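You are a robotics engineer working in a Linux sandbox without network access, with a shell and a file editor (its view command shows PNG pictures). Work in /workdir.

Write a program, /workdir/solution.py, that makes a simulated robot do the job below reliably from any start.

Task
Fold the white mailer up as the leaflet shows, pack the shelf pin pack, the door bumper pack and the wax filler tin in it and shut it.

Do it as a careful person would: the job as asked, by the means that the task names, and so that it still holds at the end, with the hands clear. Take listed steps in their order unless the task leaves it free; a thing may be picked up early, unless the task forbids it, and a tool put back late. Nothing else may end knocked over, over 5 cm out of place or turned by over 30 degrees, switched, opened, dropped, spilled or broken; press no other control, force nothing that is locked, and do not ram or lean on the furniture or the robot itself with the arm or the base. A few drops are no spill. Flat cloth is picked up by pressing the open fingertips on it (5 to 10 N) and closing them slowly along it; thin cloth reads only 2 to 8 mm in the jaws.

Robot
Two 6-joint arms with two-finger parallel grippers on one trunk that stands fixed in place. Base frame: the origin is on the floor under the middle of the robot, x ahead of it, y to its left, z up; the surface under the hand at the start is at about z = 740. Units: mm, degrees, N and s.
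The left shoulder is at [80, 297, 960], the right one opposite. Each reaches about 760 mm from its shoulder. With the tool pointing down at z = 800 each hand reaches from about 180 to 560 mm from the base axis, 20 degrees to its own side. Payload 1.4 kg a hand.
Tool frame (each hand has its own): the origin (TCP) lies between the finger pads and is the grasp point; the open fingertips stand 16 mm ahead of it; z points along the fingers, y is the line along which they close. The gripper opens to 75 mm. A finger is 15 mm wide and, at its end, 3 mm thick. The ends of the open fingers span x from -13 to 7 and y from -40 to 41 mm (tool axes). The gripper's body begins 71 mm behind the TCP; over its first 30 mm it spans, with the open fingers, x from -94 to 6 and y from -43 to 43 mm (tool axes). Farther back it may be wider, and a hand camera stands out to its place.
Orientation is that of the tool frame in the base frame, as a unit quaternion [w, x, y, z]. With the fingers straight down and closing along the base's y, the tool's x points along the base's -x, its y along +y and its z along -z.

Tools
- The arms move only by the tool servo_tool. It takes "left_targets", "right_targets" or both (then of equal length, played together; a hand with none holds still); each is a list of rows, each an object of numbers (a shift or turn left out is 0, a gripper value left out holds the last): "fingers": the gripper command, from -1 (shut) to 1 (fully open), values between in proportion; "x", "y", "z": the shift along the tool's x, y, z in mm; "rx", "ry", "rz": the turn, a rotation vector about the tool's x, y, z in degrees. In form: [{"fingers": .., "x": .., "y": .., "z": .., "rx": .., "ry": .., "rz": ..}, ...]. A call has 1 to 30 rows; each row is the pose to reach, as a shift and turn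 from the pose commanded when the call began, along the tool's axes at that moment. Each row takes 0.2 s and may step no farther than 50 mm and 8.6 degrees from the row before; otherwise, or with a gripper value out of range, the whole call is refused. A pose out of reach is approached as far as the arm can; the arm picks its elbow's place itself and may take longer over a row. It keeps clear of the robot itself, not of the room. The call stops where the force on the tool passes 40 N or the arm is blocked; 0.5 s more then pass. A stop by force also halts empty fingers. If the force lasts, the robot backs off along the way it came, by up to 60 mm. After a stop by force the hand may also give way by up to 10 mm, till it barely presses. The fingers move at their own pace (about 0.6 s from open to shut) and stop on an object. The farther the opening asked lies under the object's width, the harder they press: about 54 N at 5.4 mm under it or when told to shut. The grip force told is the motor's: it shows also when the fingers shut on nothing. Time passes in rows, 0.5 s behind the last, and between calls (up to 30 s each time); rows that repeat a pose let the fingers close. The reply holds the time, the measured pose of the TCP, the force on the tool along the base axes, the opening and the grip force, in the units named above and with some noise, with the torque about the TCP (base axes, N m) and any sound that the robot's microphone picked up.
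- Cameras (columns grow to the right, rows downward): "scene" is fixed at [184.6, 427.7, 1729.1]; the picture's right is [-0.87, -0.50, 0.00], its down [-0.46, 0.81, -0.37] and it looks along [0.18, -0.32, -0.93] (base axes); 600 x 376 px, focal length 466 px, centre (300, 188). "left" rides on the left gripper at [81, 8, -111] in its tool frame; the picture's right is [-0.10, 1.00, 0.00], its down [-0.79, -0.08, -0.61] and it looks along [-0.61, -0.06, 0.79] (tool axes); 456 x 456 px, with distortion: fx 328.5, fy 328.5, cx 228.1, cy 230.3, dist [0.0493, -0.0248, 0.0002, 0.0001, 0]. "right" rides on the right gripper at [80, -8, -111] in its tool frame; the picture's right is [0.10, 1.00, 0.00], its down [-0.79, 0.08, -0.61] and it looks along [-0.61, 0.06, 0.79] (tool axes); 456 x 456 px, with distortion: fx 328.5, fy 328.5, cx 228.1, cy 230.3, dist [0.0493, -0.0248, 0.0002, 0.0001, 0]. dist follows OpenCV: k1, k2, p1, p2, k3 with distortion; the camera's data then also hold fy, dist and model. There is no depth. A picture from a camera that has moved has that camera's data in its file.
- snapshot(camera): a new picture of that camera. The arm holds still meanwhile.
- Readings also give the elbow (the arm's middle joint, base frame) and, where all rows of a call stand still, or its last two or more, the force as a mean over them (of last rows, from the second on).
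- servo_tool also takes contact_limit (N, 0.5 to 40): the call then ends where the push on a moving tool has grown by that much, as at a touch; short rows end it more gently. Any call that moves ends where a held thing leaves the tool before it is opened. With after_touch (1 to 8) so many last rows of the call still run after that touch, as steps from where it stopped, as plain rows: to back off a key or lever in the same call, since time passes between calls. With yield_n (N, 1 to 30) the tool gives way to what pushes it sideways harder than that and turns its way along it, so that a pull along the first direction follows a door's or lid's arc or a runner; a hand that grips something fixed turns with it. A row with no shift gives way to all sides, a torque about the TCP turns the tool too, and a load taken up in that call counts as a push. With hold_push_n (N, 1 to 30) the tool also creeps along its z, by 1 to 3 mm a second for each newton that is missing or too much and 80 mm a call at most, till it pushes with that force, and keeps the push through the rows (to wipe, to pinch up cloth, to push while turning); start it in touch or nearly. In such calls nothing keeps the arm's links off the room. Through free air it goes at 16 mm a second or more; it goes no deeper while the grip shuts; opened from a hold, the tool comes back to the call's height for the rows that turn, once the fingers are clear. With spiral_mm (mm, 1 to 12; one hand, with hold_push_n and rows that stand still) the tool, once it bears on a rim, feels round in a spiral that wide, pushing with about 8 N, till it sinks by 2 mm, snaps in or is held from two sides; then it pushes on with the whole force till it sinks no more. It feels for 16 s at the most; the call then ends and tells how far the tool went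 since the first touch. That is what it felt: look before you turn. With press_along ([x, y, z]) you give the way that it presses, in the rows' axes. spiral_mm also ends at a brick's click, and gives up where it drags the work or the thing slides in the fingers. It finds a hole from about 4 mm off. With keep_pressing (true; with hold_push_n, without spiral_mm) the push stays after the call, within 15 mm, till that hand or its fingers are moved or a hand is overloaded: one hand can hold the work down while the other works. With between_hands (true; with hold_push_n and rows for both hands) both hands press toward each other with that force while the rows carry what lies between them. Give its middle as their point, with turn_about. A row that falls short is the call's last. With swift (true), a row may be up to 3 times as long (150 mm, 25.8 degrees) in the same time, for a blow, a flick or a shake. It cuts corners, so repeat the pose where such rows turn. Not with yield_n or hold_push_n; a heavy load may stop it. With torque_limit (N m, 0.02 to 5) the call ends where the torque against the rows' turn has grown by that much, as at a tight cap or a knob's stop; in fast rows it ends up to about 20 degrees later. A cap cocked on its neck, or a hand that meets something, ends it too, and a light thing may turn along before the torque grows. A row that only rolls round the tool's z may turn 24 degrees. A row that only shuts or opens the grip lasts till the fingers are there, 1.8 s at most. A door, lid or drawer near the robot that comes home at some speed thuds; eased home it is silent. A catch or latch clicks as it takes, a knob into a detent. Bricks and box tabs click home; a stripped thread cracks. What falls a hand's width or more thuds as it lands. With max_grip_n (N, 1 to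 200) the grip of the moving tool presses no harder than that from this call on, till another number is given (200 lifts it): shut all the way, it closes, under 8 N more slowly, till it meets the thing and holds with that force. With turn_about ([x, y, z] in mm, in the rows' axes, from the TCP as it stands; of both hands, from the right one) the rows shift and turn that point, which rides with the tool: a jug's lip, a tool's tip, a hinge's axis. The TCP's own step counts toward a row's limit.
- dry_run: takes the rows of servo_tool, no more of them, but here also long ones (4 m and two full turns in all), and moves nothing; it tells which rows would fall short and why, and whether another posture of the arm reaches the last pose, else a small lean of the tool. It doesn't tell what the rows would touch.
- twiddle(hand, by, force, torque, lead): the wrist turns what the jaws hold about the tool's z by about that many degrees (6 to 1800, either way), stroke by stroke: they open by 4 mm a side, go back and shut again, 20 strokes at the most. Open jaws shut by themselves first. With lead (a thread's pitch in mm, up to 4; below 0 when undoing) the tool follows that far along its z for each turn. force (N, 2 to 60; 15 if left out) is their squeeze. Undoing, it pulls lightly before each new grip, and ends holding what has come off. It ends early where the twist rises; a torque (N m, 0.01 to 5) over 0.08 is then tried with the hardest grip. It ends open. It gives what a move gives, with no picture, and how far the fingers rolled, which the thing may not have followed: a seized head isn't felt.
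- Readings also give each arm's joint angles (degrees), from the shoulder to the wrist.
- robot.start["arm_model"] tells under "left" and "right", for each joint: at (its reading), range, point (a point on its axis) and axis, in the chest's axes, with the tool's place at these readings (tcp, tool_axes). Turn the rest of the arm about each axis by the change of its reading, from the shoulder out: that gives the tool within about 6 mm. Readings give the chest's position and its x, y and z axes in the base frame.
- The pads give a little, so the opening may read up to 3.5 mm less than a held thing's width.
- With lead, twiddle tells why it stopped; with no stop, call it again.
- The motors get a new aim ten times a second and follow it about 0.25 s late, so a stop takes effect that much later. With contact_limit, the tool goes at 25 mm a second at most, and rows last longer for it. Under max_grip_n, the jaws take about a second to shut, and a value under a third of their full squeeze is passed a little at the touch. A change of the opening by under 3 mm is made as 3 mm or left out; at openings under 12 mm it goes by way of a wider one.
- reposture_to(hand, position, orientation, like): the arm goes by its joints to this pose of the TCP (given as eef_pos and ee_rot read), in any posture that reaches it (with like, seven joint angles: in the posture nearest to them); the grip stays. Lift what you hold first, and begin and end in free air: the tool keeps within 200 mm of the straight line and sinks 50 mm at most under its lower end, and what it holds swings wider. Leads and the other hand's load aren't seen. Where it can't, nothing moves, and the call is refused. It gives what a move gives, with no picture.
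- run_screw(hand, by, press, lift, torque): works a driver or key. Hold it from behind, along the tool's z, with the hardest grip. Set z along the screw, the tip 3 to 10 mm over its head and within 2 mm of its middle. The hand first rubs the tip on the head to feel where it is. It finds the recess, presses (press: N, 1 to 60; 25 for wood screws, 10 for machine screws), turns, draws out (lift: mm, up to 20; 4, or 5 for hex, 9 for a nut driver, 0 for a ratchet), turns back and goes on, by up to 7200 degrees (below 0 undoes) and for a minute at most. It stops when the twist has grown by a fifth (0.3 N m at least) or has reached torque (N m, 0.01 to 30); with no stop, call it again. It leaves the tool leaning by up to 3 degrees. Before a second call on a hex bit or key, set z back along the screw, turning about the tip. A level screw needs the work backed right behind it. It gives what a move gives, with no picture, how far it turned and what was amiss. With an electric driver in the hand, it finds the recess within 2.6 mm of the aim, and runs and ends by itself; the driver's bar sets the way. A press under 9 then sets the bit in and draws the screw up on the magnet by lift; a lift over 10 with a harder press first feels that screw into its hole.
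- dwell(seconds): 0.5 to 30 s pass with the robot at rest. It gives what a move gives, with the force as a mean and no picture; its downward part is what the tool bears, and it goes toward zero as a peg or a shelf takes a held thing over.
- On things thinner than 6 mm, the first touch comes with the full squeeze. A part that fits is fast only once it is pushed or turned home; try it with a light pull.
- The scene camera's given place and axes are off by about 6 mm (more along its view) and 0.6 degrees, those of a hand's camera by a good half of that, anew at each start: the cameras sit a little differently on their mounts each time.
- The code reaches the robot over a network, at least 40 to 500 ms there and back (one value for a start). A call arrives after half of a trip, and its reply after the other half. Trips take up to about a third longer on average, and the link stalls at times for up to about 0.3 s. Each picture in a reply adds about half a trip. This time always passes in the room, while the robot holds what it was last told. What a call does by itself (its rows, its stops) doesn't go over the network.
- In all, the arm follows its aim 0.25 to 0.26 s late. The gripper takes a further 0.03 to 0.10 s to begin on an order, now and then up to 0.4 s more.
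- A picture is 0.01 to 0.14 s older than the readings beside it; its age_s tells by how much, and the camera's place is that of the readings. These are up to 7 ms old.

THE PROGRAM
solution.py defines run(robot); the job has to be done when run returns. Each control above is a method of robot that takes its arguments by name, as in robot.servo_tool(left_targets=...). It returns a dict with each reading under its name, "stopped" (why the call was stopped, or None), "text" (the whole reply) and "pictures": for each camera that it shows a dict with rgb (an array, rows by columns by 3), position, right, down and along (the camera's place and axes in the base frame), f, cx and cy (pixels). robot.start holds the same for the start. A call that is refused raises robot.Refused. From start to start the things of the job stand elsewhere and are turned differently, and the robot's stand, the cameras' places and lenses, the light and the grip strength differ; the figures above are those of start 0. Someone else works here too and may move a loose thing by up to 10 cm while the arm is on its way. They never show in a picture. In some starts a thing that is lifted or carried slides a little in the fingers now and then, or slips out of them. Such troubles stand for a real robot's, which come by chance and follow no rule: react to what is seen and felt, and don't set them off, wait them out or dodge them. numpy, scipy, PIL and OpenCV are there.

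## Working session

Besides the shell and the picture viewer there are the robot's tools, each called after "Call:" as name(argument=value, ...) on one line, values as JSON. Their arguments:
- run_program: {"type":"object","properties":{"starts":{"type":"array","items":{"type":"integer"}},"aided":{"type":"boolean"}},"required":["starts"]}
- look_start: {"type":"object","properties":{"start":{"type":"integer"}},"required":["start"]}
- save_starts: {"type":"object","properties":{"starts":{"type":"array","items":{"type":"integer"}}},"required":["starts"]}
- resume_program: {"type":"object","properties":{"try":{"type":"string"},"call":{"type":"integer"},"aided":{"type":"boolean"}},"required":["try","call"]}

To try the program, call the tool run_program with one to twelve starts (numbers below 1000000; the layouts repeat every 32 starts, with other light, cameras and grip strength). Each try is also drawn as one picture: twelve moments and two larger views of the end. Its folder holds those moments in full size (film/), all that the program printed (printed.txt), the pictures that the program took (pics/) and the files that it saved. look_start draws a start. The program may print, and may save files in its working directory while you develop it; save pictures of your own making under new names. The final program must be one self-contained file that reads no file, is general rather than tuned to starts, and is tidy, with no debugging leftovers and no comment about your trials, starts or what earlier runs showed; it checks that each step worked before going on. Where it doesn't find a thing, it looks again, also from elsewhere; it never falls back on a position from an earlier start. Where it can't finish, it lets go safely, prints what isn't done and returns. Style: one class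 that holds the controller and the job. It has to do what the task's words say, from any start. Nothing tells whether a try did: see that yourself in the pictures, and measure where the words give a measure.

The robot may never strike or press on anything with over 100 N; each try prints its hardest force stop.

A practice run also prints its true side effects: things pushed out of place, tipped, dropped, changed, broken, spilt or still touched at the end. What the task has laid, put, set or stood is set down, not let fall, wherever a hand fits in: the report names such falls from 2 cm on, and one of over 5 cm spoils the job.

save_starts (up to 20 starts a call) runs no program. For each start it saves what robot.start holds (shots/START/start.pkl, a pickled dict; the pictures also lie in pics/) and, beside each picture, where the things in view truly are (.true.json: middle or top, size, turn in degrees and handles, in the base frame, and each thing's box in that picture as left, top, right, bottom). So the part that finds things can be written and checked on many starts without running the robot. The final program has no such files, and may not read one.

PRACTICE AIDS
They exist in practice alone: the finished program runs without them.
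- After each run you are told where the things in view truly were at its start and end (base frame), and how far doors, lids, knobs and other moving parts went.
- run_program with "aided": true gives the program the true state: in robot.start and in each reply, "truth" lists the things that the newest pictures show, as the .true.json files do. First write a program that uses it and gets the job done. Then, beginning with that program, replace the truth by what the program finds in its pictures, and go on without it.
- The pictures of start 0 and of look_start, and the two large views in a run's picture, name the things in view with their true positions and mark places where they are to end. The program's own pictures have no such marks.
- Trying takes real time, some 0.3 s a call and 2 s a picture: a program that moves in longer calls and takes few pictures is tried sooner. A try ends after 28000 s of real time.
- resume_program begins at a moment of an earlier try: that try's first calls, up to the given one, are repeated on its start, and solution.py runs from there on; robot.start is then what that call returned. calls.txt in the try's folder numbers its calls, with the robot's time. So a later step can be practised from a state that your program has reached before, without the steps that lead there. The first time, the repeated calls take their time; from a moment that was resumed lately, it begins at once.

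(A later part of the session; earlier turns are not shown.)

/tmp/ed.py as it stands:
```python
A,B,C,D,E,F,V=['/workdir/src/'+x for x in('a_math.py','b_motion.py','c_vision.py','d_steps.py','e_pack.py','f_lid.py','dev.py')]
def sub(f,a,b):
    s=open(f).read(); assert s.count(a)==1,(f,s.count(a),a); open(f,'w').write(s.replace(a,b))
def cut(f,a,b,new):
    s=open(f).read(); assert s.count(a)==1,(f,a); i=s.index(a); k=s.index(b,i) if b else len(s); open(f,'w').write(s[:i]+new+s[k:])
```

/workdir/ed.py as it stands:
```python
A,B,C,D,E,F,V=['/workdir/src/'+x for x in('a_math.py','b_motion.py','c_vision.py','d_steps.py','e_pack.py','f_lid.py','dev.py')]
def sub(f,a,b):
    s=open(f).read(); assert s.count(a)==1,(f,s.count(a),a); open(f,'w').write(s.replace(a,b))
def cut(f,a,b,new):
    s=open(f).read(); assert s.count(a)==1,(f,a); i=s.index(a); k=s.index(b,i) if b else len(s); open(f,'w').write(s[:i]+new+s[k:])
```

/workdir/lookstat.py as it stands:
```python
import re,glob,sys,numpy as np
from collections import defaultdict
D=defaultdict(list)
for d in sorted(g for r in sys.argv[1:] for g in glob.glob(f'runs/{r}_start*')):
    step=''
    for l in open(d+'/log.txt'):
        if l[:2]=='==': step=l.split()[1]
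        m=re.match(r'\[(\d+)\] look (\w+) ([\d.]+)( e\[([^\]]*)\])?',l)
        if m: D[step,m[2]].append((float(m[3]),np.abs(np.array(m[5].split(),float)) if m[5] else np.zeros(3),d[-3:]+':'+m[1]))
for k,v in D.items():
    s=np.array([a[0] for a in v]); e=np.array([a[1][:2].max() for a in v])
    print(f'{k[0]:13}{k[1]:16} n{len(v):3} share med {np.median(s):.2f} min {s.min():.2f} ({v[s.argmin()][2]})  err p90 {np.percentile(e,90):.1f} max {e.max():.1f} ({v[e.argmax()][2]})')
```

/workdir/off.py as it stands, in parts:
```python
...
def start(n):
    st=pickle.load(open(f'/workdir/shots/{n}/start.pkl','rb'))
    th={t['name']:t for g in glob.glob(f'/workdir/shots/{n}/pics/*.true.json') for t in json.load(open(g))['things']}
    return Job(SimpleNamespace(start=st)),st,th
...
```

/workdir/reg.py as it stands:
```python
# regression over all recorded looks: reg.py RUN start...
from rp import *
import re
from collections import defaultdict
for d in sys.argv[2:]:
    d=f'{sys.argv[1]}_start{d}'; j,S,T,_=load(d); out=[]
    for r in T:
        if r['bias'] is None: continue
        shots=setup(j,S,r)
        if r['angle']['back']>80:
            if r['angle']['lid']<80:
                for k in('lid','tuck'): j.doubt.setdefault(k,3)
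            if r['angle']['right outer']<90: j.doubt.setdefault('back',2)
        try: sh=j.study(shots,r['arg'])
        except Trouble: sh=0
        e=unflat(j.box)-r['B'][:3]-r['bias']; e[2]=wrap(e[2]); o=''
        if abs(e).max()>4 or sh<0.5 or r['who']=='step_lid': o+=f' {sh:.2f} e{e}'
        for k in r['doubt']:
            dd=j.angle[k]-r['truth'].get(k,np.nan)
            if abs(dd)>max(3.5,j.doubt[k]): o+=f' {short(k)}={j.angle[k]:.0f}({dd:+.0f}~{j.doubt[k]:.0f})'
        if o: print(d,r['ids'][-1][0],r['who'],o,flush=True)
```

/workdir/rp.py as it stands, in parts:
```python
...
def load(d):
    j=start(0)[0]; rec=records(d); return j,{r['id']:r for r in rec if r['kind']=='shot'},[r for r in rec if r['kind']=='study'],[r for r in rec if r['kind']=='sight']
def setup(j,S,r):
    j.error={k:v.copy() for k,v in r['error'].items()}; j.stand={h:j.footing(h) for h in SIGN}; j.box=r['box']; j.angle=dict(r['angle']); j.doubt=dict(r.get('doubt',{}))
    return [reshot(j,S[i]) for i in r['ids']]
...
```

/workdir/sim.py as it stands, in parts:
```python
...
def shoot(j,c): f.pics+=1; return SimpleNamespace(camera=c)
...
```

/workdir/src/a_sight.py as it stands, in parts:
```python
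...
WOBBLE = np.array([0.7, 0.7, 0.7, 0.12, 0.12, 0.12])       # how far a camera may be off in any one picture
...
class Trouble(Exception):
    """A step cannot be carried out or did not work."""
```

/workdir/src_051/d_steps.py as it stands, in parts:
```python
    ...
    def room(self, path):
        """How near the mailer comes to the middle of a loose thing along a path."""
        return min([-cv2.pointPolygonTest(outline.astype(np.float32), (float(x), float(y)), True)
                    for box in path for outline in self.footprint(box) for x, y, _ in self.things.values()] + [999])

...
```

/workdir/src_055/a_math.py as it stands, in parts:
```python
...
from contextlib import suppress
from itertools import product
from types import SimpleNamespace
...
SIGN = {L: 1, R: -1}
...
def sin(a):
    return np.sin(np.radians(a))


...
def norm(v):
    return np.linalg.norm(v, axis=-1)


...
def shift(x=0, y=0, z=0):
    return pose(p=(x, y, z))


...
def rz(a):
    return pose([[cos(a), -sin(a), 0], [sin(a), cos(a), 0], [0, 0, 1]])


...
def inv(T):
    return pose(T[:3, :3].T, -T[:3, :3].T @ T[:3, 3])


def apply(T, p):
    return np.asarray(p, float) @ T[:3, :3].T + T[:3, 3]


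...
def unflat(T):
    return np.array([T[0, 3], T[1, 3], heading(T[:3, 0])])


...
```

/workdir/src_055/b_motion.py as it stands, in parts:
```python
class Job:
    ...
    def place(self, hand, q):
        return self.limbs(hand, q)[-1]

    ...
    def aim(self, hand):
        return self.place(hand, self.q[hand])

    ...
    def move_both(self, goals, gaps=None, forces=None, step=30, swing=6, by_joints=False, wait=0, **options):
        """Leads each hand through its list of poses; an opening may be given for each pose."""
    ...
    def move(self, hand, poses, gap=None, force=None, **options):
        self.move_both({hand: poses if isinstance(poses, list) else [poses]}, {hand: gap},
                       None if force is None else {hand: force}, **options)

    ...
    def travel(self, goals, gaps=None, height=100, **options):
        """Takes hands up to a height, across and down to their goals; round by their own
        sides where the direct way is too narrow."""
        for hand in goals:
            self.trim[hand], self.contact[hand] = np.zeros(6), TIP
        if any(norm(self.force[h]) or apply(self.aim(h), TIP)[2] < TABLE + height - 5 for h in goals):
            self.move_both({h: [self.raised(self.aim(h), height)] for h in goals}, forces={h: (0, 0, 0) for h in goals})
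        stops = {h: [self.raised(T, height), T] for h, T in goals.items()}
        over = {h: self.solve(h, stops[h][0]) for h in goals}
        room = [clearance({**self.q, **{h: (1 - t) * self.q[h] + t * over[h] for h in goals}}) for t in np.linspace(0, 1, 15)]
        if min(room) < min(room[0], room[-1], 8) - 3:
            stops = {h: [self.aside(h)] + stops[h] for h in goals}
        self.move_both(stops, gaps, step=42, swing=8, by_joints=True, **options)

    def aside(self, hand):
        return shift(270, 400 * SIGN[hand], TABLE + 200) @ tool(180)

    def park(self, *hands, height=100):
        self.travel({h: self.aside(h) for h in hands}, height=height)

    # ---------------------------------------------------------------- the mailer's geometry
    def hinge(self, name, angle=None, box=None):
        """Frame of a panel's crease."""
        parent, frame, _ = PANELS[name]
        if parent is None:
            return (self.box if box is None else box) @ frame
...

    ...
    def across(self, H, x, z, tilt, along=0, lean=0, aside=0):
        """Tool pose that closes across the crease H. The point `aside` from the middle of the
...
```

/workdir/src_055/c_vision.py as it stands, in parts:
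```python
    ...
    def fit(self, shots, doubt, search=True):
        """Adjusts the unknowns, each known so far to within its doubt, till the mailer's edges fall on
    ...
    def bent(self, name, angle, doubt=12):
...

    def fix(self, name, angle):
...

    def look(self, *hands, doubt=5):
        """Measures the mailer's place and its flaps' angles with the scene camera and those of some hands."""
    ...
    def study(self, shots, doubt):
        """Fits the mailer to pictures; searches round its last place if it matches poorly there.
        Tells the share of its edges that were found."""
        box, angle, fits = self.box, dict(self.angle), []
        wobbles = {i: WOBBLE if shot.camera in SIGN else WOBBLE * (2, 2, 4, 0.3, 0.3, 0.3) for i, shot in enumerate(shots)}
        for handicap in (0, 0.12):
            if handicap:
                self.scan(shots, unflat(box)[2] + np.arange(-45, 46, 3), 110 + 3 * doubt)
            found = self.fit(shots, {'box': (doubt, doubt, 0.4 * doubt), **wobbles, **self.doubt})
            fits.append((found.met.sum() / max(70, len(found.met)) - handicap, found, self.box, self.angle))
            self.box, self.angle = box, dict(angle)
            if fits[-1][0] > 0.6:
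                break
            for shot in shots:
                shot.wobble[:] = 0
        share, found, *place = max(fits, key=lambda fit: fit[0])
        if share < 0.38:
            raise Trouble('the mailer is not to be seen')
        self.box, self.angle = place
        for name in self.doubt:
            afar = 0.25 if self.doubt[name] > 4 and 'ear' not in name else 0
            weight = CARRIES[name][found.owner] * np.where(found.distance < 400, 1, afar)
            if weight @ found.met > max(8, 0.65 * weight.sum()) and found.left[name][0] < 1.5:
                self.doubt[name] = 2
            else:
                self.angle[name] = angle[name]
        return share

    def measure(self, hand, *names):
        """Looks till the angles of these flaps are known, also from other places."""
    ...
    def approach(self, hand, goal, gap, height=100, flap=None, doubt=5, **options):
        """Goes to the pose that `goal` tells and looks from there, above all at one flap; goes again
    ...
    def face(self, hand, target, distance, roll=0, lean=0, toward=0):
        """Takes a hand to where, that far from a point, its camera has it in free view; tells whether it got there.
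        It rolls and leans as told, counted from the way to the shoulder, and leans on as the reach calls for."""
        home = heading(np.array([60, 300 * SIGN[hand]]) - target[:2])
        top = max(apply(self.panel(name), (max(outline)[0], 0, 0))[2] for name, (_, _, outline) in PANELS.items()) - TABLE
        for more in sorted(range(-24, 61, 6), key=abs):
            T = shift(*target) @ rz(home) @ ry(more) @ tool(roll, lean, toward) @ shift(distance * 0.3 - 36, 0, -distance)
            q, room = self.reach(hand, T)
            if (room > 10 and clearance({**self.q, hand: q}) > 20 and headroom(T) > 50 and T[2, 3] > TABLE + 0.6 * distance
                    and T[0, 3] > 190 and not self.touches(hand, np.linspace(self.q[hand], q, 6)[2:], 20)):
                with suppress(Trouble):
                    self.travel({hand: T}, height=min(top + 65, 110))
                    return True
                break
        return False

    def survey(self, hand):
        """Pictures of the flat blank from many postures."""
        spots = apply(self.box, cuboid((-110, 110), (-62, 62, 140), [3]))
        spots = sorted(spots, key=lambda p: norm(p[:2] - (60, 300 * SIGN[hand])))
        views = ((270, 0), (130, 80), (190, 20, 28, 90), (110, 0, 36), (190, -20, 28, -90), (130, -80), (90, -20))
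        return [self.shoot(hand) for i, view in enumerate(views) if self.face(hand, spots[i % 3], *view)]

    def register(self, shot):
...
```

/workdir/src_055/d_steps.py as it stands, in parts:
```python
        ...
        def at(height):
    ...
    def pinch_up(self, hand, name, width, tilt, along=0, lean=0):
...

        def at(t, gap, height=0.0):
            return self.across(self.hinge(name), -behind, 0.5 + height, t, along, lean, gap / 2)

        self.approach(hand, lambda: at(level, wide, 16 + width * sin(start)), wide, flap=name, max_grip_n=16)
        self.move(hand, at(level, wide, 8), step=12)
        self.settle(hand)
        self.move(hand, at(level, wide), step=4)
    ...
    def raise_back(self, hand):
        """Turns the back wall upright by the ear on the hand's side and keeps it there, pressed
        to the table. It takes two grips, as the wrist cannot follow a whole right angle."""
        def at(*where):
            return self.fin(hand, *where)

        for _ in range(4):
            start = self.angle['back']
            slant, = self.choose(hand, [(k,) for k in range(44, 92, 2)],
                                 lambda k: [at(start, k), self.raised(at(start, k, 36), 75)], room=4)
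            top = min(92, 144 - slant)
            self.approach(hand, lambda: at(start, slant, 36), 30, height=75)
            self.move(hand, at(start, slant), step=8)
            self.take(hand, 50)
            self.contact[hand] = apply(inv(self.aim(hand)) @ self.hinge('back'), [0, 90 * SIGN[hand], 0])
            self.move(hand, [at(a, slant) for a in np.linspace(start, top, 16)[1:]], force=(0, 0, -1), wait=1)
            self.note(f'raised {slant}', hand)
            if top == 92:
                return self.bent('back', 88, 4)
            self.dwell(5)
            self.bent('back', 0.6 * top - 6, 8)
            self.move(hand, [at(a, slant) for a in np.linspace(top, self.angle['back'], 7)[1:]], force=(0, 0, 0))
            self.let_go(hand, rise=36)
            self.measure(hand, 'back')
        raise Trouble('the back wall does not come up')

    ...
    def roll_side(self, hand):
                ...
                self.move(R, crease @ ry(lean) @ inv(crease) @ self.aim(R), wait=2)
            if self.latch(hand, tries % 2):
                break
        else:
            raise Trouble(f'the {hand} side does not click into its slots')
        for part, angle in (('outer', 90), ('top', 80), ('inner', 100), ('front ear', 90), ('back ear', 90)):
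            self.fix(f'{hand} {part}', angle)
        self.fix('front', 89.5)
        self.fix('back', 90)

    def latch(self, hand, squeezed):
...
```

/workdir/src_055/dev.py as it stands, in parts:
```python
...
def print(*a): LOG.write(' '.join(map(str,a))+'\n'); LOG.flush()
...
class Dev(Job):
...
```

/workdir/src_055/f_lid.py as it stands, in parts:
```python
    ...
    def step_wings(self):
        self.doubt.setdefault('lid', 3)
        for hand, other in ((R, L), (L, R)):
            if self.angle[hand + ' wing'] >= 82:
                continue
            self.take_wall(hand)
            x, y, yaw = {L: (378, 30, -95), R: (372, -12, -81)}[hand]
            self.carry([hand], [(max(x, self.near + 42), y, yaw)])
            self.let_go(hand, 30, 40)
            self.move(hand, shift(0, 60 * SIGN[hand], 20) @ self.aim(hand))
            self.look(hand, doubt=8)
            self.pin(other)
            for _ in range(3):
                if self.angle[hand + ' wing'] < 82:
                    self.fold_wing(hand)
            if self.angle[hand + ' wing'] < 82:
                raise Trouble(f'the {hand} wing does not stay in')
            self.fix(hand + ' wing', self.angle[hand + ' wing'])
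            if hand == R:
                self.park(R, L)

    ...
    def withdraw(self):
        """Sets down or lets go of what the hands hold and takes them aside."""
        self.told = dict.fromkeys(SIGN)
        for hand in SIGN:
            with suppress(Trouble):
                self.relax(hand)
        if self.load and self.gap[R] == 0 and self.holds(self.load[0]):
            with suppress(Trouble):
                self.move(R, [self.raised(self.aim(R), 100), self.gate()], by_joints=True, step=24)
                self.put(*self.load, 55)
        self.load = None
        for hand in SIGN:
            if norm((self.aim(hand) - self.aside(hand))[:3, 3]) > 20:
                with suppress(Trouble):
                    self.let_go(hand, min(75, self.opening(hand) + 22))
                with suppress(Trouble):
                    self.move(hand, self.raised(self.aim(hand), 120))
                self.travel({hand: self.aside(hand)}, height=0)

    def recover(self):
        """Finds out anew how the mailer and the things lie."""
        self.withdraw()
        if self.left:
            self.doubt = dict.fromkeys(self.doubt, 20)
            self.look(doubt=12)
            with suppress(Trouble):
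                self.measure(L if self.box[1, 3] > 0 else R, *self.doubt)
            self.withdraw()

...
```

```bash
cd /workdir; cat > t56.py <<'E'
from rp import *
for d in sys.argv[1:]:
    j,S,T,_=load(d); last=-99
    for r in T:
        n=r['ids'][-1][0]
        if r['who']!='step_lid' or r['angle']['lid']<85: continue
        if n-last<8: last=n; continue
        last=n; o=[]
        for lid,tuck,db in ((91,88,0),(52,50,10)):
            shots=setup(j,S,r); j.doubt={k:db for k in('lid','tuck') if db}; j.angle.update(lid=lid,tuck=tuck,back=90,front=89.5); j.angle['left wing']=j.angle['right wing']=89
            f=j.fit(shots,{'box':(8,8,3),0:WOBBLE*(2,2,4,.3,.3,.3),1:WOBBLE,**j.doubt})
            o.append(f'{f.met.mean():.2f}/{f.met.sum():3} e{unflat(j.box)-r["B"][:3]-r["bias"]} {j.angle["lid"]:.0f} {j.angle["tuck"]:.0f}')
        print(d[-7:],n,round(r['truth'].get('lid',-1)),*o,sep=' | ',flush=True)
E
(python3 t56.py 055_start{140,143,144,146,147,151,153,155,157,159} > /tmp/a1.txt 2>&1 & python3 t56.py 054_start{107,125,105,113,123} >/tmp/a2.txt 2>&1; wait); cat /tmp/a1.txt /tmp/a2.txt
```

```text
tart140 | 586 | 91 | 0.78/164 e[-0.9 -2.7  0.6] 91 88 | 0.62/105 e[-2.4  1.2  0.5] 65 72
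tart143 | 566 | 91 | 0.67/151 e[ 0.8 -0.6  0.9] 91 88 | 0.53/102 e[0.2 0.8 1. ] 68 44
tart144 | 571 | 91 | 0.77/176 e[2.1 9.7 0.5] 91 88 | 0.56/114 e[-0.1  5.4  0.7] 59 75
tart146 | 571 | 91 | 0.65/131 e[-0.8 -0.9  0.2] 91 88 | 0.57/ 82 e[-1.5  3.3  0.3] 52 48
tart147 | 619 | 91 | 0.75/147 e[ 1.1  8.1 -0. ] 91 88 | 0.53/ 80 e[-1.   5.1  0.2] 54 35
tart151 | 560 | 91 | 0.74/154 e[-0.8 -1.7 -0.1] 91 88 | 0.54/ 85 e[-1.5  4.5 -0.1] 64 47
tart153 | 565 | 91 | 0.75/252 e[ 0.1 -2.3  0.7] 91 88 | 0.73/183 e[-0.9 -1.  -0.3] 47 42
tart155 | 564 | 91 | 0.71/174 e[ 3.3 12.6 -0. ] 91 88 | 0.58/132 e[ 1.2  4.3 -0.1] 57 38
tart157 | 639 | 91 | 0.81/244 e[ 1.2 -0.2  0.8] 91 88 | 0.59/141 e[0.1 1.3 1.1] 56 45
tart159 | 631 | 91 | 0.80/187 e[ 1.  -1.5  0.3] 91 88 | 0.59/123 e[-0.5  2.7  0.3] 68 70
tart107 | 568 | 44 | 0.11/ 19 e[-85.7  33.2  -1.5] 91 88 | 0.23/ 39 e[-85.8  26.3  -4.5] 52 42
tart107 | 634 | 54 | 0.37/ 79 e[-0.2  1.4  1.1] 91 88 | 0.85/118 e[-0.7  3.7  1. ] 55 43
tart107 | 686 | 54 | 0.16/ 36 e[-13.5   1.9  -1.6] 91 88 | 0.85/114 e[-0.4  1.4  1. ] 56 42
tart125 | 1087 | 38 | 0.21/ 49 e[-65.8  17.4   9. ] 91 88 | 0.29/ 45 e[-75.3  41.6   1.2] 53 47
tart125 | 1117 | 46 | 0.29/ 71 e[-78.6  -1.3  -2.1] 91 88 | 0.28/ 97 e[-50.5   2.2 -13. ] 48 58
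tart105 | 635 | 91 | 0.67/199 e[ 1.  12.2  0.2] 91 88 | 0.51/155 e[-0.3  3.4  0.2] 34 51
tart113 | 644 | 91 | 0.71/137 e[ 1.4  8.5 -0.1] 91 88 | 0.45/104 e[-0.2  0.3  1. ] 32 47
tart113 | 668 | 91 | 0.79/167 e[ 0.7 -0.2  0.5] 91 88 | 0.65/168 e[ 1.1 -1.7  0.5] 56 55
tart123 | 565 | 91 | 0.75/199 e[1.6 7.3 0.3] 91 88 | 0.64/154 e[0.4 4.  0.5] 57 74
```

```bash
cd /workdir; cat > e1.py <<'E'
from ed import *
sub(B,"""        if min(room) < min(room[0], room[-1], 8) - 3:
""","""        if min(room) < min(room[0], room[-1], 8) - 3 or any(self.parked(h) for h in goals):
""")
sub(B,"""    def park(self, *hands, height=100):
        self.travel({h: self.aside(h) for h in hands}, height=height)
""","""    def nook(self, hand):
        \"\"\"Where a hand waits: swung out so far that the arm hides nothing from the scene camera.\"\"\"
        shoulder = shift(60, 300 * SIGN[hand])
        return shoulder @ rz({L: 70, R: -30}[hand]) @ inv(shoulder) @ self.aside(hand)

    def parked(self, hand):
        return norm((self.aim(hand) - self.nook(hand))[:3, 3]) < 20

    def park(self, *hands, height=100):
        hands = [hand for hand in hands if not self.parked(hand)]
        if hands:
            self.travel({h: self.aside(h) for h in hands}, height=height)
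            self.move_both({h: [self.nook(h)] for h in hands}, step=42, swing=8, by_joints=True)
""")
sub(F,"""            if norm((self.aim(hand) - self.aside(hand))[:3, 3]) > 20:
""","""            if not self.parked(hand):
""")
sub(F,"""                self.travel({hand: self.aside(hand)}, height=0)
""","""                self.park(hand, height=0)
""")
sub(F,"""            self.look(doubt=12)
            with suppress(Trouble):
                self.measure(L if self.box[1, 3] > 0 else R, *self.doubt)
""","""            with suppress(Trouble):
                self.look(doubt=12)
            hand = L if self.box[1, 3] > 0 else R
            self.face(hand, apply(self.box, (0, 0, 30)), 190)
            self.look(hand, doubt=12)
            with suppress(Trouble):
                self.measure(hand, *self.doubt)
""")
sub(F,"""        self.doubt.setdefault('lid', 3)
""","")
sub(F,"> 0.58:","> 0.52:")
sub(C,"for handicap in (0, 0.12):","for handicap in (0, 0.15):")
sub(C,"if share < 0.38:","if share < 0.35:")
sub(D,"""                return self.bent('back', 88, 4)
""","""                self.doubt.update(lid=3, tuck=3)
                return self.bent('back', 90, 4)
""")
sub(D,"""        self.fix('back', 90)
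""","""        self.fix('back', {L: 88, R: 90}[hand])
""")
sub(D,"""        def at(t, gap, height=0.0):
            return self.across(self.hinge(name), -behind, 0.5 + height, t, along, lean, gap / 2)

        self.approach(hand, lambda: at(level, wide, 16 + width * sin(start)), wide, flap=name, max_grip_n=16)
        self.move(hand, at(level, wide, 8), step=12)
""","""        def at(t, gap, height=0.0, inward=0):
            return self.across(self.hinge(name), -behind - inward, 0.5 + height, t, along, lean, gap / 2)

        inward = 14 * (start < 10)          # the outer finger comes down over the flap and sweeps its place clear
        self.approach(hand, lambda: at(level, wide, 16 + width * sin(start), inward), wide, flap=name, max_grip_n=16)
        self.move(hand, [at(level, wide, 11, inward), at(level, wide, 8)], step=12)
""")
E
python3 e1.py; grep -n "aside(\|park(" src/*.py; cat sim.py | head -60
```

```text
src/b_motion.py:229:            stops = {h: [self.aside(h)] + stops[h] for h in goals}
src/b_motion.py:232:    def aside(self, hand):
src/b_motion.py:238:        return shoulder @ rz({L: 70, R: -30}[hand]) @ inv(shoulder) @ self.aside(hand)
src/b_motion.py:243:    def park(self, *hands, height=100):
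src/b_motion.py:246:            self.travel({h: self.aside(h) for h in hands}, height=height)
src/c_vision.py:269:        self.park(L, R)
src/c_vision.py:277:                self.park(hand)
src/d_steps.py:400:                return self.park(R)
src/d_steps.py:430:        self.park(R)
src/d_steps.py:471:        self.park(L)
src/f_lid.py:49:                self.park(R, L)
src/f_lid.py:136:        self.park(R)
src/f_lid.py:141:                return self.park(L)
src/f_lid.py:165:                self.park(hand, height=0)
# kinematic dry run of solution.py: reach, arm/bench clearance, hand body vs table and panels.  sim.py [layouts...]
import sys,pickle,numpy as np,cv2,json,glob
src=open('solution.py').read().replace("LOG=open('log.txt','w')","LOG=open('/tmp/simlog%d.txt','w')"%__import__('os').getpid()).replace("'states.pkl','wb'","'/dev/null','wb'").replace("'rec.pkl','wb'","'/dev/null','wb'")
G={}; exec(src,G); globals().update({k:v for k,v in G.items() if k not in('print','run') and k[0]!='_'})
BODY=np.array([[x,y,z] for x in(-94,-70,-44,-20,6) for y in(-43,-20,0,20,43) for z in(-71,-101)]+[[-44+32*cos(a),32*sin(a),z] for a in range(0,360,45) for z in(-125,-150,-185)],float)
CAMB=np.array([[81+x,y,-111+z] for x in(-21,21) for y in(-21,0,21) for z in(-18,12)],float)
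def fingers(g): return np.array([[x,s*(g/2+t),z] for s in(1,-1) for z,xs,th in((16,(-2,6),2),(-9,(-14,6),7),(-40,(-34,-14,6),14),(-65,(-52,-22,6),20)) for x in xs for t in(0,th)],float)
def stack():
    f=sys._getframe(1); names=[]
    while f: names.append((f.f_code.co_name,f.f_lineno)); f=f.f_back
    return names
class Fake:
    Refused=KeyError
    def __init__(s,st,B,items):
        s.items=items; s.held=None; s.lastgap=0; s.pushed=False
        s.start=dict(st); s.t=0; s.job=None; s.B0=B; s.rep={}; s.n=0; s.pics=0
    def reply(s):
        r=dict(s.start); r['time_s']=s.t; r['stopped']=None; s.n+=1; j=s.job; who=[n for n,l in stack()]
        for h,T in s.T.items():
            T=forward(h,j.q[h]); q=Rotation.from_matrix(T[:3,:3]).as_quat()
            r[h+'_grip_force']=0; r[h+'_eef_pos']=T[:3,3]; r[h+'_ee_rot']=[q[3],*q[:3]]; r[h+'_finger_gap']=max(j.gap[h],8.6 if {'take_wall','roll_side'}&set(who) else 60 if 'pinch_up' in who else 2.2)
        tip=apply(j.aim(R),TIP)
        if j.gap[R]>0: s.held=None
        elif s.held is None and s.lastgap>0 and 'pick' in who:
            for t in s.items.values():
                if norm(tip-t['centre'])<16: s.held=t; s.rel=inv(j.aim(R))@flat(*t['centre'][:2],t['yaw']); s.w=t['size'][0]-1 if s.lastgap>0 else 0
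        if s.held and not s.w and not norm(j.force[R]) and s.pushed: s.held=None
        s.lastgap=j.gap[R]; s.pushed=norm(j.force[R])>0
        if s.held:
            r['right_finger_gap']=s.w; x,y,a=unflat(j.aim(R)@s.rel); s.held['centre']=[x,y,749] if s.w else [*tip[:2],749]; s.held['yaw']=a if s.w else s.held['yaw']
        if s.job.force[L][2]<-25 or s.job.force[R][2]<-25: r['heard']='click, click'
        return r
    def worst(s,k,v,w=''):
        names=stack(); step=[n for n,l in names if n.startswith('step_')]; sub=[f'{n}:{l}' for n,l in names if n not in('worst','check','servo_tool','call','stream','play','move','move_both','travel','hook','approach','solve2','between','<listcomp>')][0]
        d=s.rep.setdefault(step[0] if step else '-',{})
        if v<d.get(k,(1e9,))[0]: d[k]=(v,sub,w)
    def check(s,Q,gaps,transit):
        j=s.job; q=dict(j.q); n=len(next(iter(Q.values())))
        PF={k:inv(j.panel(k)) for k in PANELS}
        for i in range(n):
            q.update({h:Q[h][i] for h in Q}); s.worst('clear',clearance(q))
            for h in Q:
                T=j.place(h,q[h]); s.worst('room',j.reach(h,T)[1],h[0]+str(np.argmin(np.minimum(q[h]-LIMITS[:,0],LIMITS[:,1]-q[h]))))
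                P=apply(T,np.r_[BODY,CAMB+[0,8*SIGN[h],0]]); s.worst('table',P[:,2].min()-TABLE)
                if transit: P=np.r_[P,apply(T,fingers(j.gap[h]))]
                for k,F in PF.items():
                    p=apply(F,P); o=np.array(PANELS[k][2],np.float32); lo,hi=o.min(0),o.max(0)
                    d=np.hypot(norm(np.maximum(np.maximum(lo-p[:,:2],p[:,:2]-hi),0)),p[:,2]); m=d.argmin()
                    if abs(F[2,2])<.99 and d[m]<12: s.worst('panel',np.hypot(min(0,cv2.pointPolygonTest(o,tuple(map(float,p[m,:2])),True)),p[m,2])-1.5,f'{h[0]} {k} '+('body' if m<len(BODY) else 'cam' if m<len(BODY)+len(CAMB) else 'finger'))
    def servo_tool(s,**k):
        for h in s.T:
            T0=s.T[h]
            for w in k.get(h+'_targets',[]):
                T=T0@shift(w['x'],w['y'],w['z'])@turn([w['rx'],w['ry'],w['rz']]); D=inv(s.T[h])@T
                assert norm(D[:3,3])<50 and norm(turn_of(D))<8.6,(s.n,D)
                s.T[h]=T
        s.t+=.8+.2*len(k.get('left_targets',k.get('right_targets'))); return s.reply()
    def dwell(s,seconds): s.t+=seconds; return s.reply()
play=Job.play; solve=Job.solve
def solve2(j,h,T):
```

```bash
cd /workdir
cat mk.py; cat simall.sh; python3 mk.py; ./simall.sh 32 2>&1 | tail -30
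```

```text
# mk.py [first [until [try [statename]]]] [-v]: build dev solution.py ; -v = no fixing by truth
import sys,glob,pickle,os
a=[x for x in sys.argv[1:] if x[:1]!='-']+['']*4
src=''.join(open(f).read() for f in sorted(glob.glob('src/[a-f]_*.py')))
if '-f' in sys.argv:
    import re
    src=re.sub(r'^ *self\.(note\(|report\(|troubled\().*\n','',src,flags=re.M).replace('''Refused) as trouble:
                if tries''','''Refused):
                if tries''')
    open('solution.py','w').write(src); sys.exit()
st=None
if a[2]:
    d=glob.glob(f'runs/{a[2]}*')[0]; st=pickle.load(open(d+'/states.pkl','rb'))[a[3] or a[0]]; print('resume',os.path.basename(d),'call',pickle.loads(st)['n'])
open('solution.py','w').write(src+f'\nSTATE={st!r}\nFIRST={a[0]!r}\nUNTIL={a[1]!r}\nFIX=False\n'+open('src/dev.py').read()+''.join(open(f'ex/{x[2:]}.py').read() for x in sys.argv if x[:2]=='-x'))
#!/bin/bash
cd /workdir; a=${1:-32}; python3 sim.py $(seq $a $((a+15))) > /tmp/s1 & python3 sim.py $(seq $((a+16)) $((a+31))) > /tmp/s2; wait; cat /tmp/s1 /tmp/s2 | cut -c1-${2:-200} | tr -d "'"
   calibrate    views 5 (calibrate:80 );
#39 ok 913 y 205 draws 1 fetch [(door, 495, -124)]
#40 ok 895 y 196 draws 0 fetch []
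#41 ok 929 y 170 draws 1 fetch [(door, 465, -165)]
   pack         panel 4 (put:1546 r tuck body);
#42 ok 905 y 170 draws 0 fetch []
#43 ok 897 y 171 draws 0 fetch []
#44 ok 914 y 204 draws 1 fetch [(door, 295, -54)]
#45 ok 934 y 170 draws 2 fetch [(door, 515, -185), (wax, 515, -185)]
#46 ok 951 y 205 draws 1 fetch [(door, 505, -124), (wax, 295, -54)]
#47 ok 949 y 205 draws 1 fetch [(door, 495, -124)]
#48 ok 896 y 203 draws 0 fetch []
#49 ok 941 y 171 draws 1 fetch [(door, 345, -95)]
#50 ok 915 y 170 draws 0 fetch []
#51 ok 930 y 170 draws 1 fetch [(shel, 535, -55)]
#52 ok 899 y 170 draws 0 fetch []
#53 ok 956 y 205 draws 2 fetch [(shel, 375, -80), (door, 465, -70), (door, 385, -80)]
#54 ok 962 y 205 draws 1 fetch [(wax, 505, -154), (shel, 435, -104)]
#55 ok 893 y 170 draws 0 fetch []
   calibrate    views 4 (calibrate:80 );
#56 ok 911 y 170 draws 0 fetch []
#57 ok 921 y 170 draws 1 fetch [(door, 495, -165)]
#58 ok 976 y 205 draws 1 fetch [(shel, 495, -74), (shel, 495, -84)]
#59 ok 929 y 205 draws 1 fetch [(door, 505, -154), (shel, 415, -144)]
#60 ok 913 y 170 draws 1 fetch [(door, 515, -185)]
#61 ok 967 y 205 draws 1 fetch [(shel, 475, -80), (door, 565, -80), (wax, 355, -80)]
   front_ears   clear -0 (twist:1211 );
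#62 ok 901 y 170 draws 0 fetch []
#63 ok 924 y 205 draws 0 fetch [(door, 525, -124)]
   calibrate    views 5 (calibrate:80 );
```

```bash
cd /workdir; cat > e1.py <<'E'
from ed import *
sub(C,"""        views = ((270, 0), (130, 80), (190, 20, 28, 90), (110, 0, 36), (190, -20, 28, -90), (130, -80), (90, -20))
        return [self.shoot(hand) for i, view in enumerate(views) if self.face(hand, spots[i % 3], *view)]
""","""        views = ((270, 0), (130, 80), (190, 20, 28, 90), (110, 0, 36), (190, -20, 28, -90), (130, -80), (90, -20),
                 (220, 50), (220, -50), (160, 0, 14, 90), (160, 0, 14, -90))
        shots = (self.shoot(hand) for i, view in enumerate(views) if any(self.face(hand, spots[k], *view) for k in (i % 3, 0)))
        return list(islice(shots, 7))
""")
sub(A,"from itertools import product","from itertools import islice, product")
E
python3 e1.py; grep -n "views" sim.py | cut -c1-220; python3 mk.py; python3 sim.py 38 55 63 61 | cut -c1-200; cat /tmp/s1 | head -12 | cut -c1-200
```

```text
80:    for h in SIGN: n=len(j.survey(h)); j.park(h); f.worst('views',n)
89:LIM={'room':0,'lean':-3.5,'clear':3,'table':7,'panel':4,'views':6}
#38 ok 958 y 205 draws 1 fetch [('shel', 400, -84), ('door', 490, -114), ('wax', 290, -64)]
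#55 ok 904 y 170 draws 0 fetch []
#63 ok 933 y 205 draws 0 fetch [('door', 525, -124)]
#61 ok 969 y 205 draws 1 fetch [('shel', 475, -80), ('door', 565, -80), ('wax', 355, -80)]
   front_ears   clear -0 (twist:1213 );
#32 ok 949 y 205 draws 0 fetch [('door', 270, -34), ('wax', 430, -84)]
#33 ok 912 y 170 draws 1 fetch [('shel', 425, -144)]
#34 ok 914 y 170 draws 1 fetch [('shel', 475, -84)]
#35 ok 912 y 205 draws 1 fetch [('door', 340, -54)]
   calibrate    views 5 (calibrate:80 );
#36 ok 964 y 205 draws 2 fetch [('shel', 465, -74), ('door', 545, -124), ('shel', 465, -94)]
#37 ok 925 y 205 draws 0 fetch [('shel', 380, -84)]
#38 ok 949 y 205 draws 1 fetch [('shel', 400, -84), ('door', 490, -114), ('wax', 290, -64)]
   calibrate    views 5 (calibrate:80 );
#39 ok 913 y 205 draws 1 fetch [('door', 495, -124)]
#40 ok 895 y 196 draws 0 fetch []
#41 ok 929 y 170 draws 1 fetch [('door', 465, -165)]
```

```bash
cd /workdir; cat > ex/inj.py <<'E'

_note=Dev.note
def note(s,tag,hand=None):
    _note(s,tag,hand)
    if not hasattr(s,'inject'):
        k=int(abs(s.robot.start['pictures']['scene']['position'][0])*10)%len(INJ); s.inject=list(INJ[k]); print('  inject',s.inject)
    step=[f.name for f in traceback.extract_stack() if f.name.startswith('step_')]
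    for i in s.inject:
        if step and step[0]=='step_'+i[0] and str(tag).startswith(i[1]): s.inject.remove(i); raise Trouble('injected')
Dev.note=note
INJ=[[],[('lid','(74, 112')],[('lid','(36, 124')],[('lid','released')]]
E
python3 mk.py -xinj; rm -rf src_056; cp -r src src_056
```

```text
(no output)
```

Call:
run_program(starts=[156,158,160,161,162,164,167,168,170,173,180,184], aided=true)

```text
start 156: the program ran to its end; ended at 1201 s after 619 calls; force stops 0; side effects: none; picture: runs/056_start156/film.png
truly, at the start (base frame, mm): white mailer middle [383.0, 93.0, 741.0], turned -84.0 degrees; shelf pin pack middle [497.0, -212.0, 749.0], turned 143.0 degrees; white mailer inside top [387.0, 93.0, 743.0], turned -84.0 degrees; door bumper pack middle [647.0, -149.0, 748.0], turned -135.0 degrees; wax filler tin middle [355.0, -234.0, 749.0], turned -4.0 degrees; white mailer front wall middle [290.0, 83.0, 741.0], turned to 0.0 degrees (shut 90.0, open 0.0); white mailer left front ear middle [278.0, 200.0, 741.0], turned to -0.0 degrees (shut 90.0, open 0.0); white mailer left outer wall middle [369.0, 218.0, 741.0], turned to 0.0 degrees (shut 90.0, open 0.0); white mailer right front ear middle [304.0, -34.0, 741.0], turned to -0.0 degrees (shut 90.0, open 0.0); white mailer right inner wall middle [405.0, -103.0, 741.0], turned to 0.0 degrees (shut 90.0, open 0.0); white mailer left wall top middle [365.0, 254.0, 741.0], turned to 0.0 degrees (shut 90.0, open 0.0); white mailer back wall middle [477.0, 103.0, 741.0], turned to -0.0 degrees (shut 90.0, open 0.0); white mailer right outer wall middle [397.0, -32.0, 741.0], turned to 0.0 degrees (shut 90.0, open 0.0); white mailer right wall top middle [401.0, -68.0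, 741.0], turned to 0.0 degrees (shut 90.0, open 0.0); white mailer left back ear middle [462.0, 220.0, 741.0], turned to 0.0 degrees (shut 90.0, open 0.0); white mailer left inner wall middle [362.0, 289.0, 741.0], turned to 0.0 degrees (shut 90.0, open 0.0)
truly, at the end (base frame, mm): spin cap middle [320.0, -545.0, 755.0], turned 0.0 degrees; blue square tile middle [335.0, -450.0, 745.0], turned -90.0 degrees; spin cap middle [320.0, -611.0, 755.0], turned 0.0 degrees; yellow square tile middle [413.0, -450.0, 745.0], turned -90.0 degrees; black liner middle [450.0, -380.0, 747.0], turned 0.0 degrees; black liner middle [450.0, -335.0, 747.0], turned 0.0 degrees; yellow square tile middle [491.0, -450.0, 745.0], turned -90.0 degrees; setting board middle [505.0, -645.0, 766.0], turned -90.0 degrees; teal oblong tile middle [345.0, -835.0, 745.0], turned 0.0 degrees; blue square tile middle [569.0, -450.0, 745.0], turned -90.0 degrees
truly, parts that move: white mailer front wall turns from 90 (shut) to 0 (open) degrees: 0 at the start, 0 to 151.5 on the way, 89.3 at the end; white mailer left front ear turns from 90 (shut) to 0 (open) degrees: -0 at the start, -40.7 to 153.9 on the way, 89.6 at the end; white mailer left outer wall turns from 90 (shut) to 0 (open) degrees: 0 at the start, -0.1 to 90.5 on the way, 89.7 at the end; white mailer right front ear turns from 90 (shut) to 0 (open) degrees: -0 at the start, -40.7 to 153.1 on the way, 89.6 at the end; white mailer right inner wall turns from 90 (shut) to 0 (open) degrees: 0 at the start, 0 to 138.1 on the way, 102 at the end; white mailer left wall top turns from 90 (shut) to 0 (open) degrees: 0 at the start, -0.5 to 81.7 on the way, 78.9 at the end; white mailer back wall turns from 90 (shut) to 0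 (open) degrees: -0 at the start, -0.3 to 91.2 on the way, 91.2 at the end; white mailer right outer wall turns from 90 (shut) to 0 (open) degrees: 0 at the start, -3.2 to 90.5 on the way, 89.7 at the end

start 158: the program ran to its end; ended at 951 s after 567 calls; force stops 0; side effects: none; picture: runs/056_start158/film.png
truly, at the start (base frame, mm): white mailer middle [321.0, 85.0, 741.0], turned -103.0 degrees; shelf pin pack middle [410.0, -210.0, 749.0], turned 120.0 degrees; white mailer inside top [325.0, 84.0, 743.0], turned -103.0 degrees; door bumper pack middle [581.0, -145.0, 748.0], turned 97.0 degrees; wax filler tin middle [260.0, -222.0, 749.0], turned 83.0 degrees; white mailer back wall middle [413.0, 64.0, 741.0], turned to -0.0 degrees (shut 90.0, open 0.0); white mailer front wall middle [230.0, 105.0, 741.0], turned to 0.0 degrees (shut 90.0, open 0.0); white mailer left outer wall middle [349.0, 207.0, 741.0], turned to 0.0 degrees (shut 90.0, open 0.0); white mailer right outer wall middle [293.0, -38.0, 741.0], turned to 0.0 degrees (shut 90.0, open 0.0); white mailer left back ear middle [437.0, 178.0, 741.0], turned to 0.0 degrees (shut 90.0, open 0.0); white mailer right back ear middle [385.0, -51.0, 741.0], turned to 0.0 degrees (shut 90.0, open 0.0); white mailer left front ear middle [257.0, 220.0, 741.0], turned to -0.0 degrees (shut 90.0, open 0.0); white mailer right front ear middle [204.0, -9.0, 741.0], turned to -0.0 degrees (shut 90.0, open 0.0); white mailer left wall top middle [357.0, 242.0, 741.0], turned to 0.0 degrees (shut 90.0, open 0.0); white mailer right wall top middle [285.0, -73.0, 741.0], turned to 0.0 degrees (shut 90.0, open 0.0); white mailer lid middle [503.0, 43.0, 741.0], turned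 to -0.0 degrees (shut 90.0, open 0.0)
truly, at the end (base frame, mm): spin cap middle [270.0, -495.0, 755.0], turned 0.0 degrees; spin cap middle [270.0, -561.0, 755.0], turned 0.0 degrees; blue square tile middle [285.0, -400.0, 745.0], turned -90.0 degrees; yellow square tile middle [363.0, -400.0, 745.0], turned -90.0 degrees; black liner middle [400.0, -330.0, 747.0], turned 0.0 degrees; yellow square tile middle [441.0, -400.0, 745.0], turned -90.0 degrees; setting board middle [455.0, -595.0, 766.0], turned -90.0 degrees; black liner middle [400.0, -285.0, 747.0], turned 0.0 degrees; teal oblong tile middle [295.0, -785.0, 745.0], turned 0.0 degrees; blue square tile middle [519.0, -400.0, 745.0], turned -90.0 degrees; white oblong tile middle [423.0, -785.0, 745.0], turned 0.0 degrees; white oblong tile middle [295.0, -863.0, 745.0], turned 0.0 degrees
truly, parts that move: white mailer back wall turns from 90 (shut) to 0 (open) degrees: -0 at the start, -0.4 to 91.6 on the way, 91.2 at the end; white mailer front wall turns from 90 (shut) to 0 (open) degrees: 0 at the start, 0 to 150.5 on the way, 89.2 at the end; white mailer left outer wall turns from 90 (shut) to 0 (open) degrees: 0 at the start, -0.1 to 90.5 on the way, 89.7 at the end; white mailer right outer wall turns from 90 (shut) to 0 (open) degrees: 0 at the start, -2.2 to 90.4 on the way, 89.7 at the end; white mailer left back ear turns from 90 (shut) to 0 (open) degrees: 0 at the start, 0 to 153.6 on the way, 89.5 at the end; white mailer right back ear turns from 90 (shut) to 0 (open) degrees: 0 at the start, 0 to 154.3 on the way, 89.6 at the end; white mailer left front ear turns from 90 (shut) to 0 (open) degrees: -0 at the start, -36.5 to 153.1 on the way, 89.6 at the end; white mailer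 right front ear turns from 90 (shut) to 0 (open) degrees: -0 at the start, -36.5 to 153.2 on the way, 89.6 at the end

start 160: the program ran to its end; ended at 1164 s after 681 calls; force stops 0; side effects: none; picture: runs/056_start160/film.png
truly, at the start (base frame, mm): white mailer middle [386.0, 249.0, 741.0], turned -96.0 degrees; shelf pin pack middle [338.0, -136.0, 749.0], turned 88.0 degrees; white mailer inside top [390.0, 249.0, 743.0], turned -96.0 degrees; door bumper pack middle [306.0, 1.0, 748.0], turned -98.0 degrees; wax filler tin middle [428.0, -44.0, 749.0], turned 5.0 degrees; white mailer right inner wall middle [365.0, 53.0, 741.0], turned to 0.0 degrees (shut 90.0, open 0.0); white mailer front wall middle [293.0, 259.0, 741.0], turned to 0.0 degrees (shut 90.0, open 0.0); white mailer right wall top middle [369.0, 88.0, 741.0], turned to 0.0 degrees (shut 90.0, open 0.0); white mailer right front ear middle [281.0, 142.0, 741.0], turned to -0.0 degrees (shut 90.0, open 0.0); white mailer right outer wall middle [373.0, 124.0, 741.0], turned to 0.0 degrees (shut 90.0, open 0.0); white mailer left front ear middle [306.0, 376.0, 741.0], turned to -0.0 degrees (shut 90.0, open 0.0); black liner middle [400.0, -185.0, 747.0], turned 0.0 degrees; white mailer back wall middle [479.0, 240.0, 741.0], turned to -0.0 degrees (shut 90.0, open 0.0); white mailer left outer wall middle [399.0, 375.0, 741.0], turned to 0.0 degrees (shut 90.0, open 0.0); white mailer right back ear middle [466.0, 123.0, 741.0], turned to 0.0 degrees (shut 90.0, open 0.0); black liner middle [400.0, -230.0, 747.0], turned 0.0 degrees
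truly, at the end (base frame, mm): spin cap middle [270.0, -461.0, 755.0], turned 0.0 degrees; spin cap middle [270.0, -395.0, 755.0], turned 0.0 degrees; teal oblong tile middle [295.0, -685.0, 745.0], turned 0.0 degrees; blue square tile middle [285.0, -300.0, 745.0], turned -90.0 degrees; setting board middle [455.0, -495.0, 766.0], turned -90.0 degrees; yellow square tile middle [363.0, -300.0, 745.0], turned -90.0 degrees; white oblong tile middle [295.0, -763.0, 745.0], turned 0.0 degrees; white oblong tile middle [423.0, -685.0, 745.0], turned 0.0 degrees; yellow square tile middle [441.0, -300.0, 745.0], turned -90.0 degrees; black liner middle [400.0, -230.0, 747.0], turned 0.0 degrees; black liner middle [400.0, -185.0, 747.0], turned 0.0 degrees; blue square tile middle [519.0, -300.0, 745.0], turned -90.0 degrees
truly, parts that move: white mailer right inner wall turns from 90 (shut) to 0 (open) degrees: 0 at the start, 0 to 135.8 on the way, 96.4 at the end; white mailer front wall turns from 90 (shut) to 0 (open) degrees: 0 at the start, 0 to 149.8 on the way, 89.3 at the end; white mailer right wall top turns from 90 (shut) to 0 (open) degrees: 0 at the start, -0.4 to 85.6 on the way, 82.9 at the end; white mailer right front ear turns from 90 (shut) to 0 (open) degrees: -0 at the start, -33.9 to 153.5 on the way, 89.5 at the end; white mailer right outer wall turns from 90 (shut) to 0 (open) degrees: 0 at the start, -3.8 to 90.4 on the way, 89.6 at the end; white mailer left front ear turns from 90 (shut) to 0 (open) degrees: -0 at the start, -33.9 to 153 on the way, 89.6 at the end; white mailer back wall turns from 90 (shut) to 0 (open) degrees: -0 at the start, -0.4 to 91.2 on the way, 91.2 at the end; white mailer left outer wall turns from 90 (shut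) to 0 (open) degrees: 0 at the start, -0.1 to 90.5 on the way, 89.7 at the end

start 161: the program ran to its end; ended at 1404 s after 710 calls; force stops 1, the hardest at 40 N; side effects: none; picture: runs/056_start161/film.png
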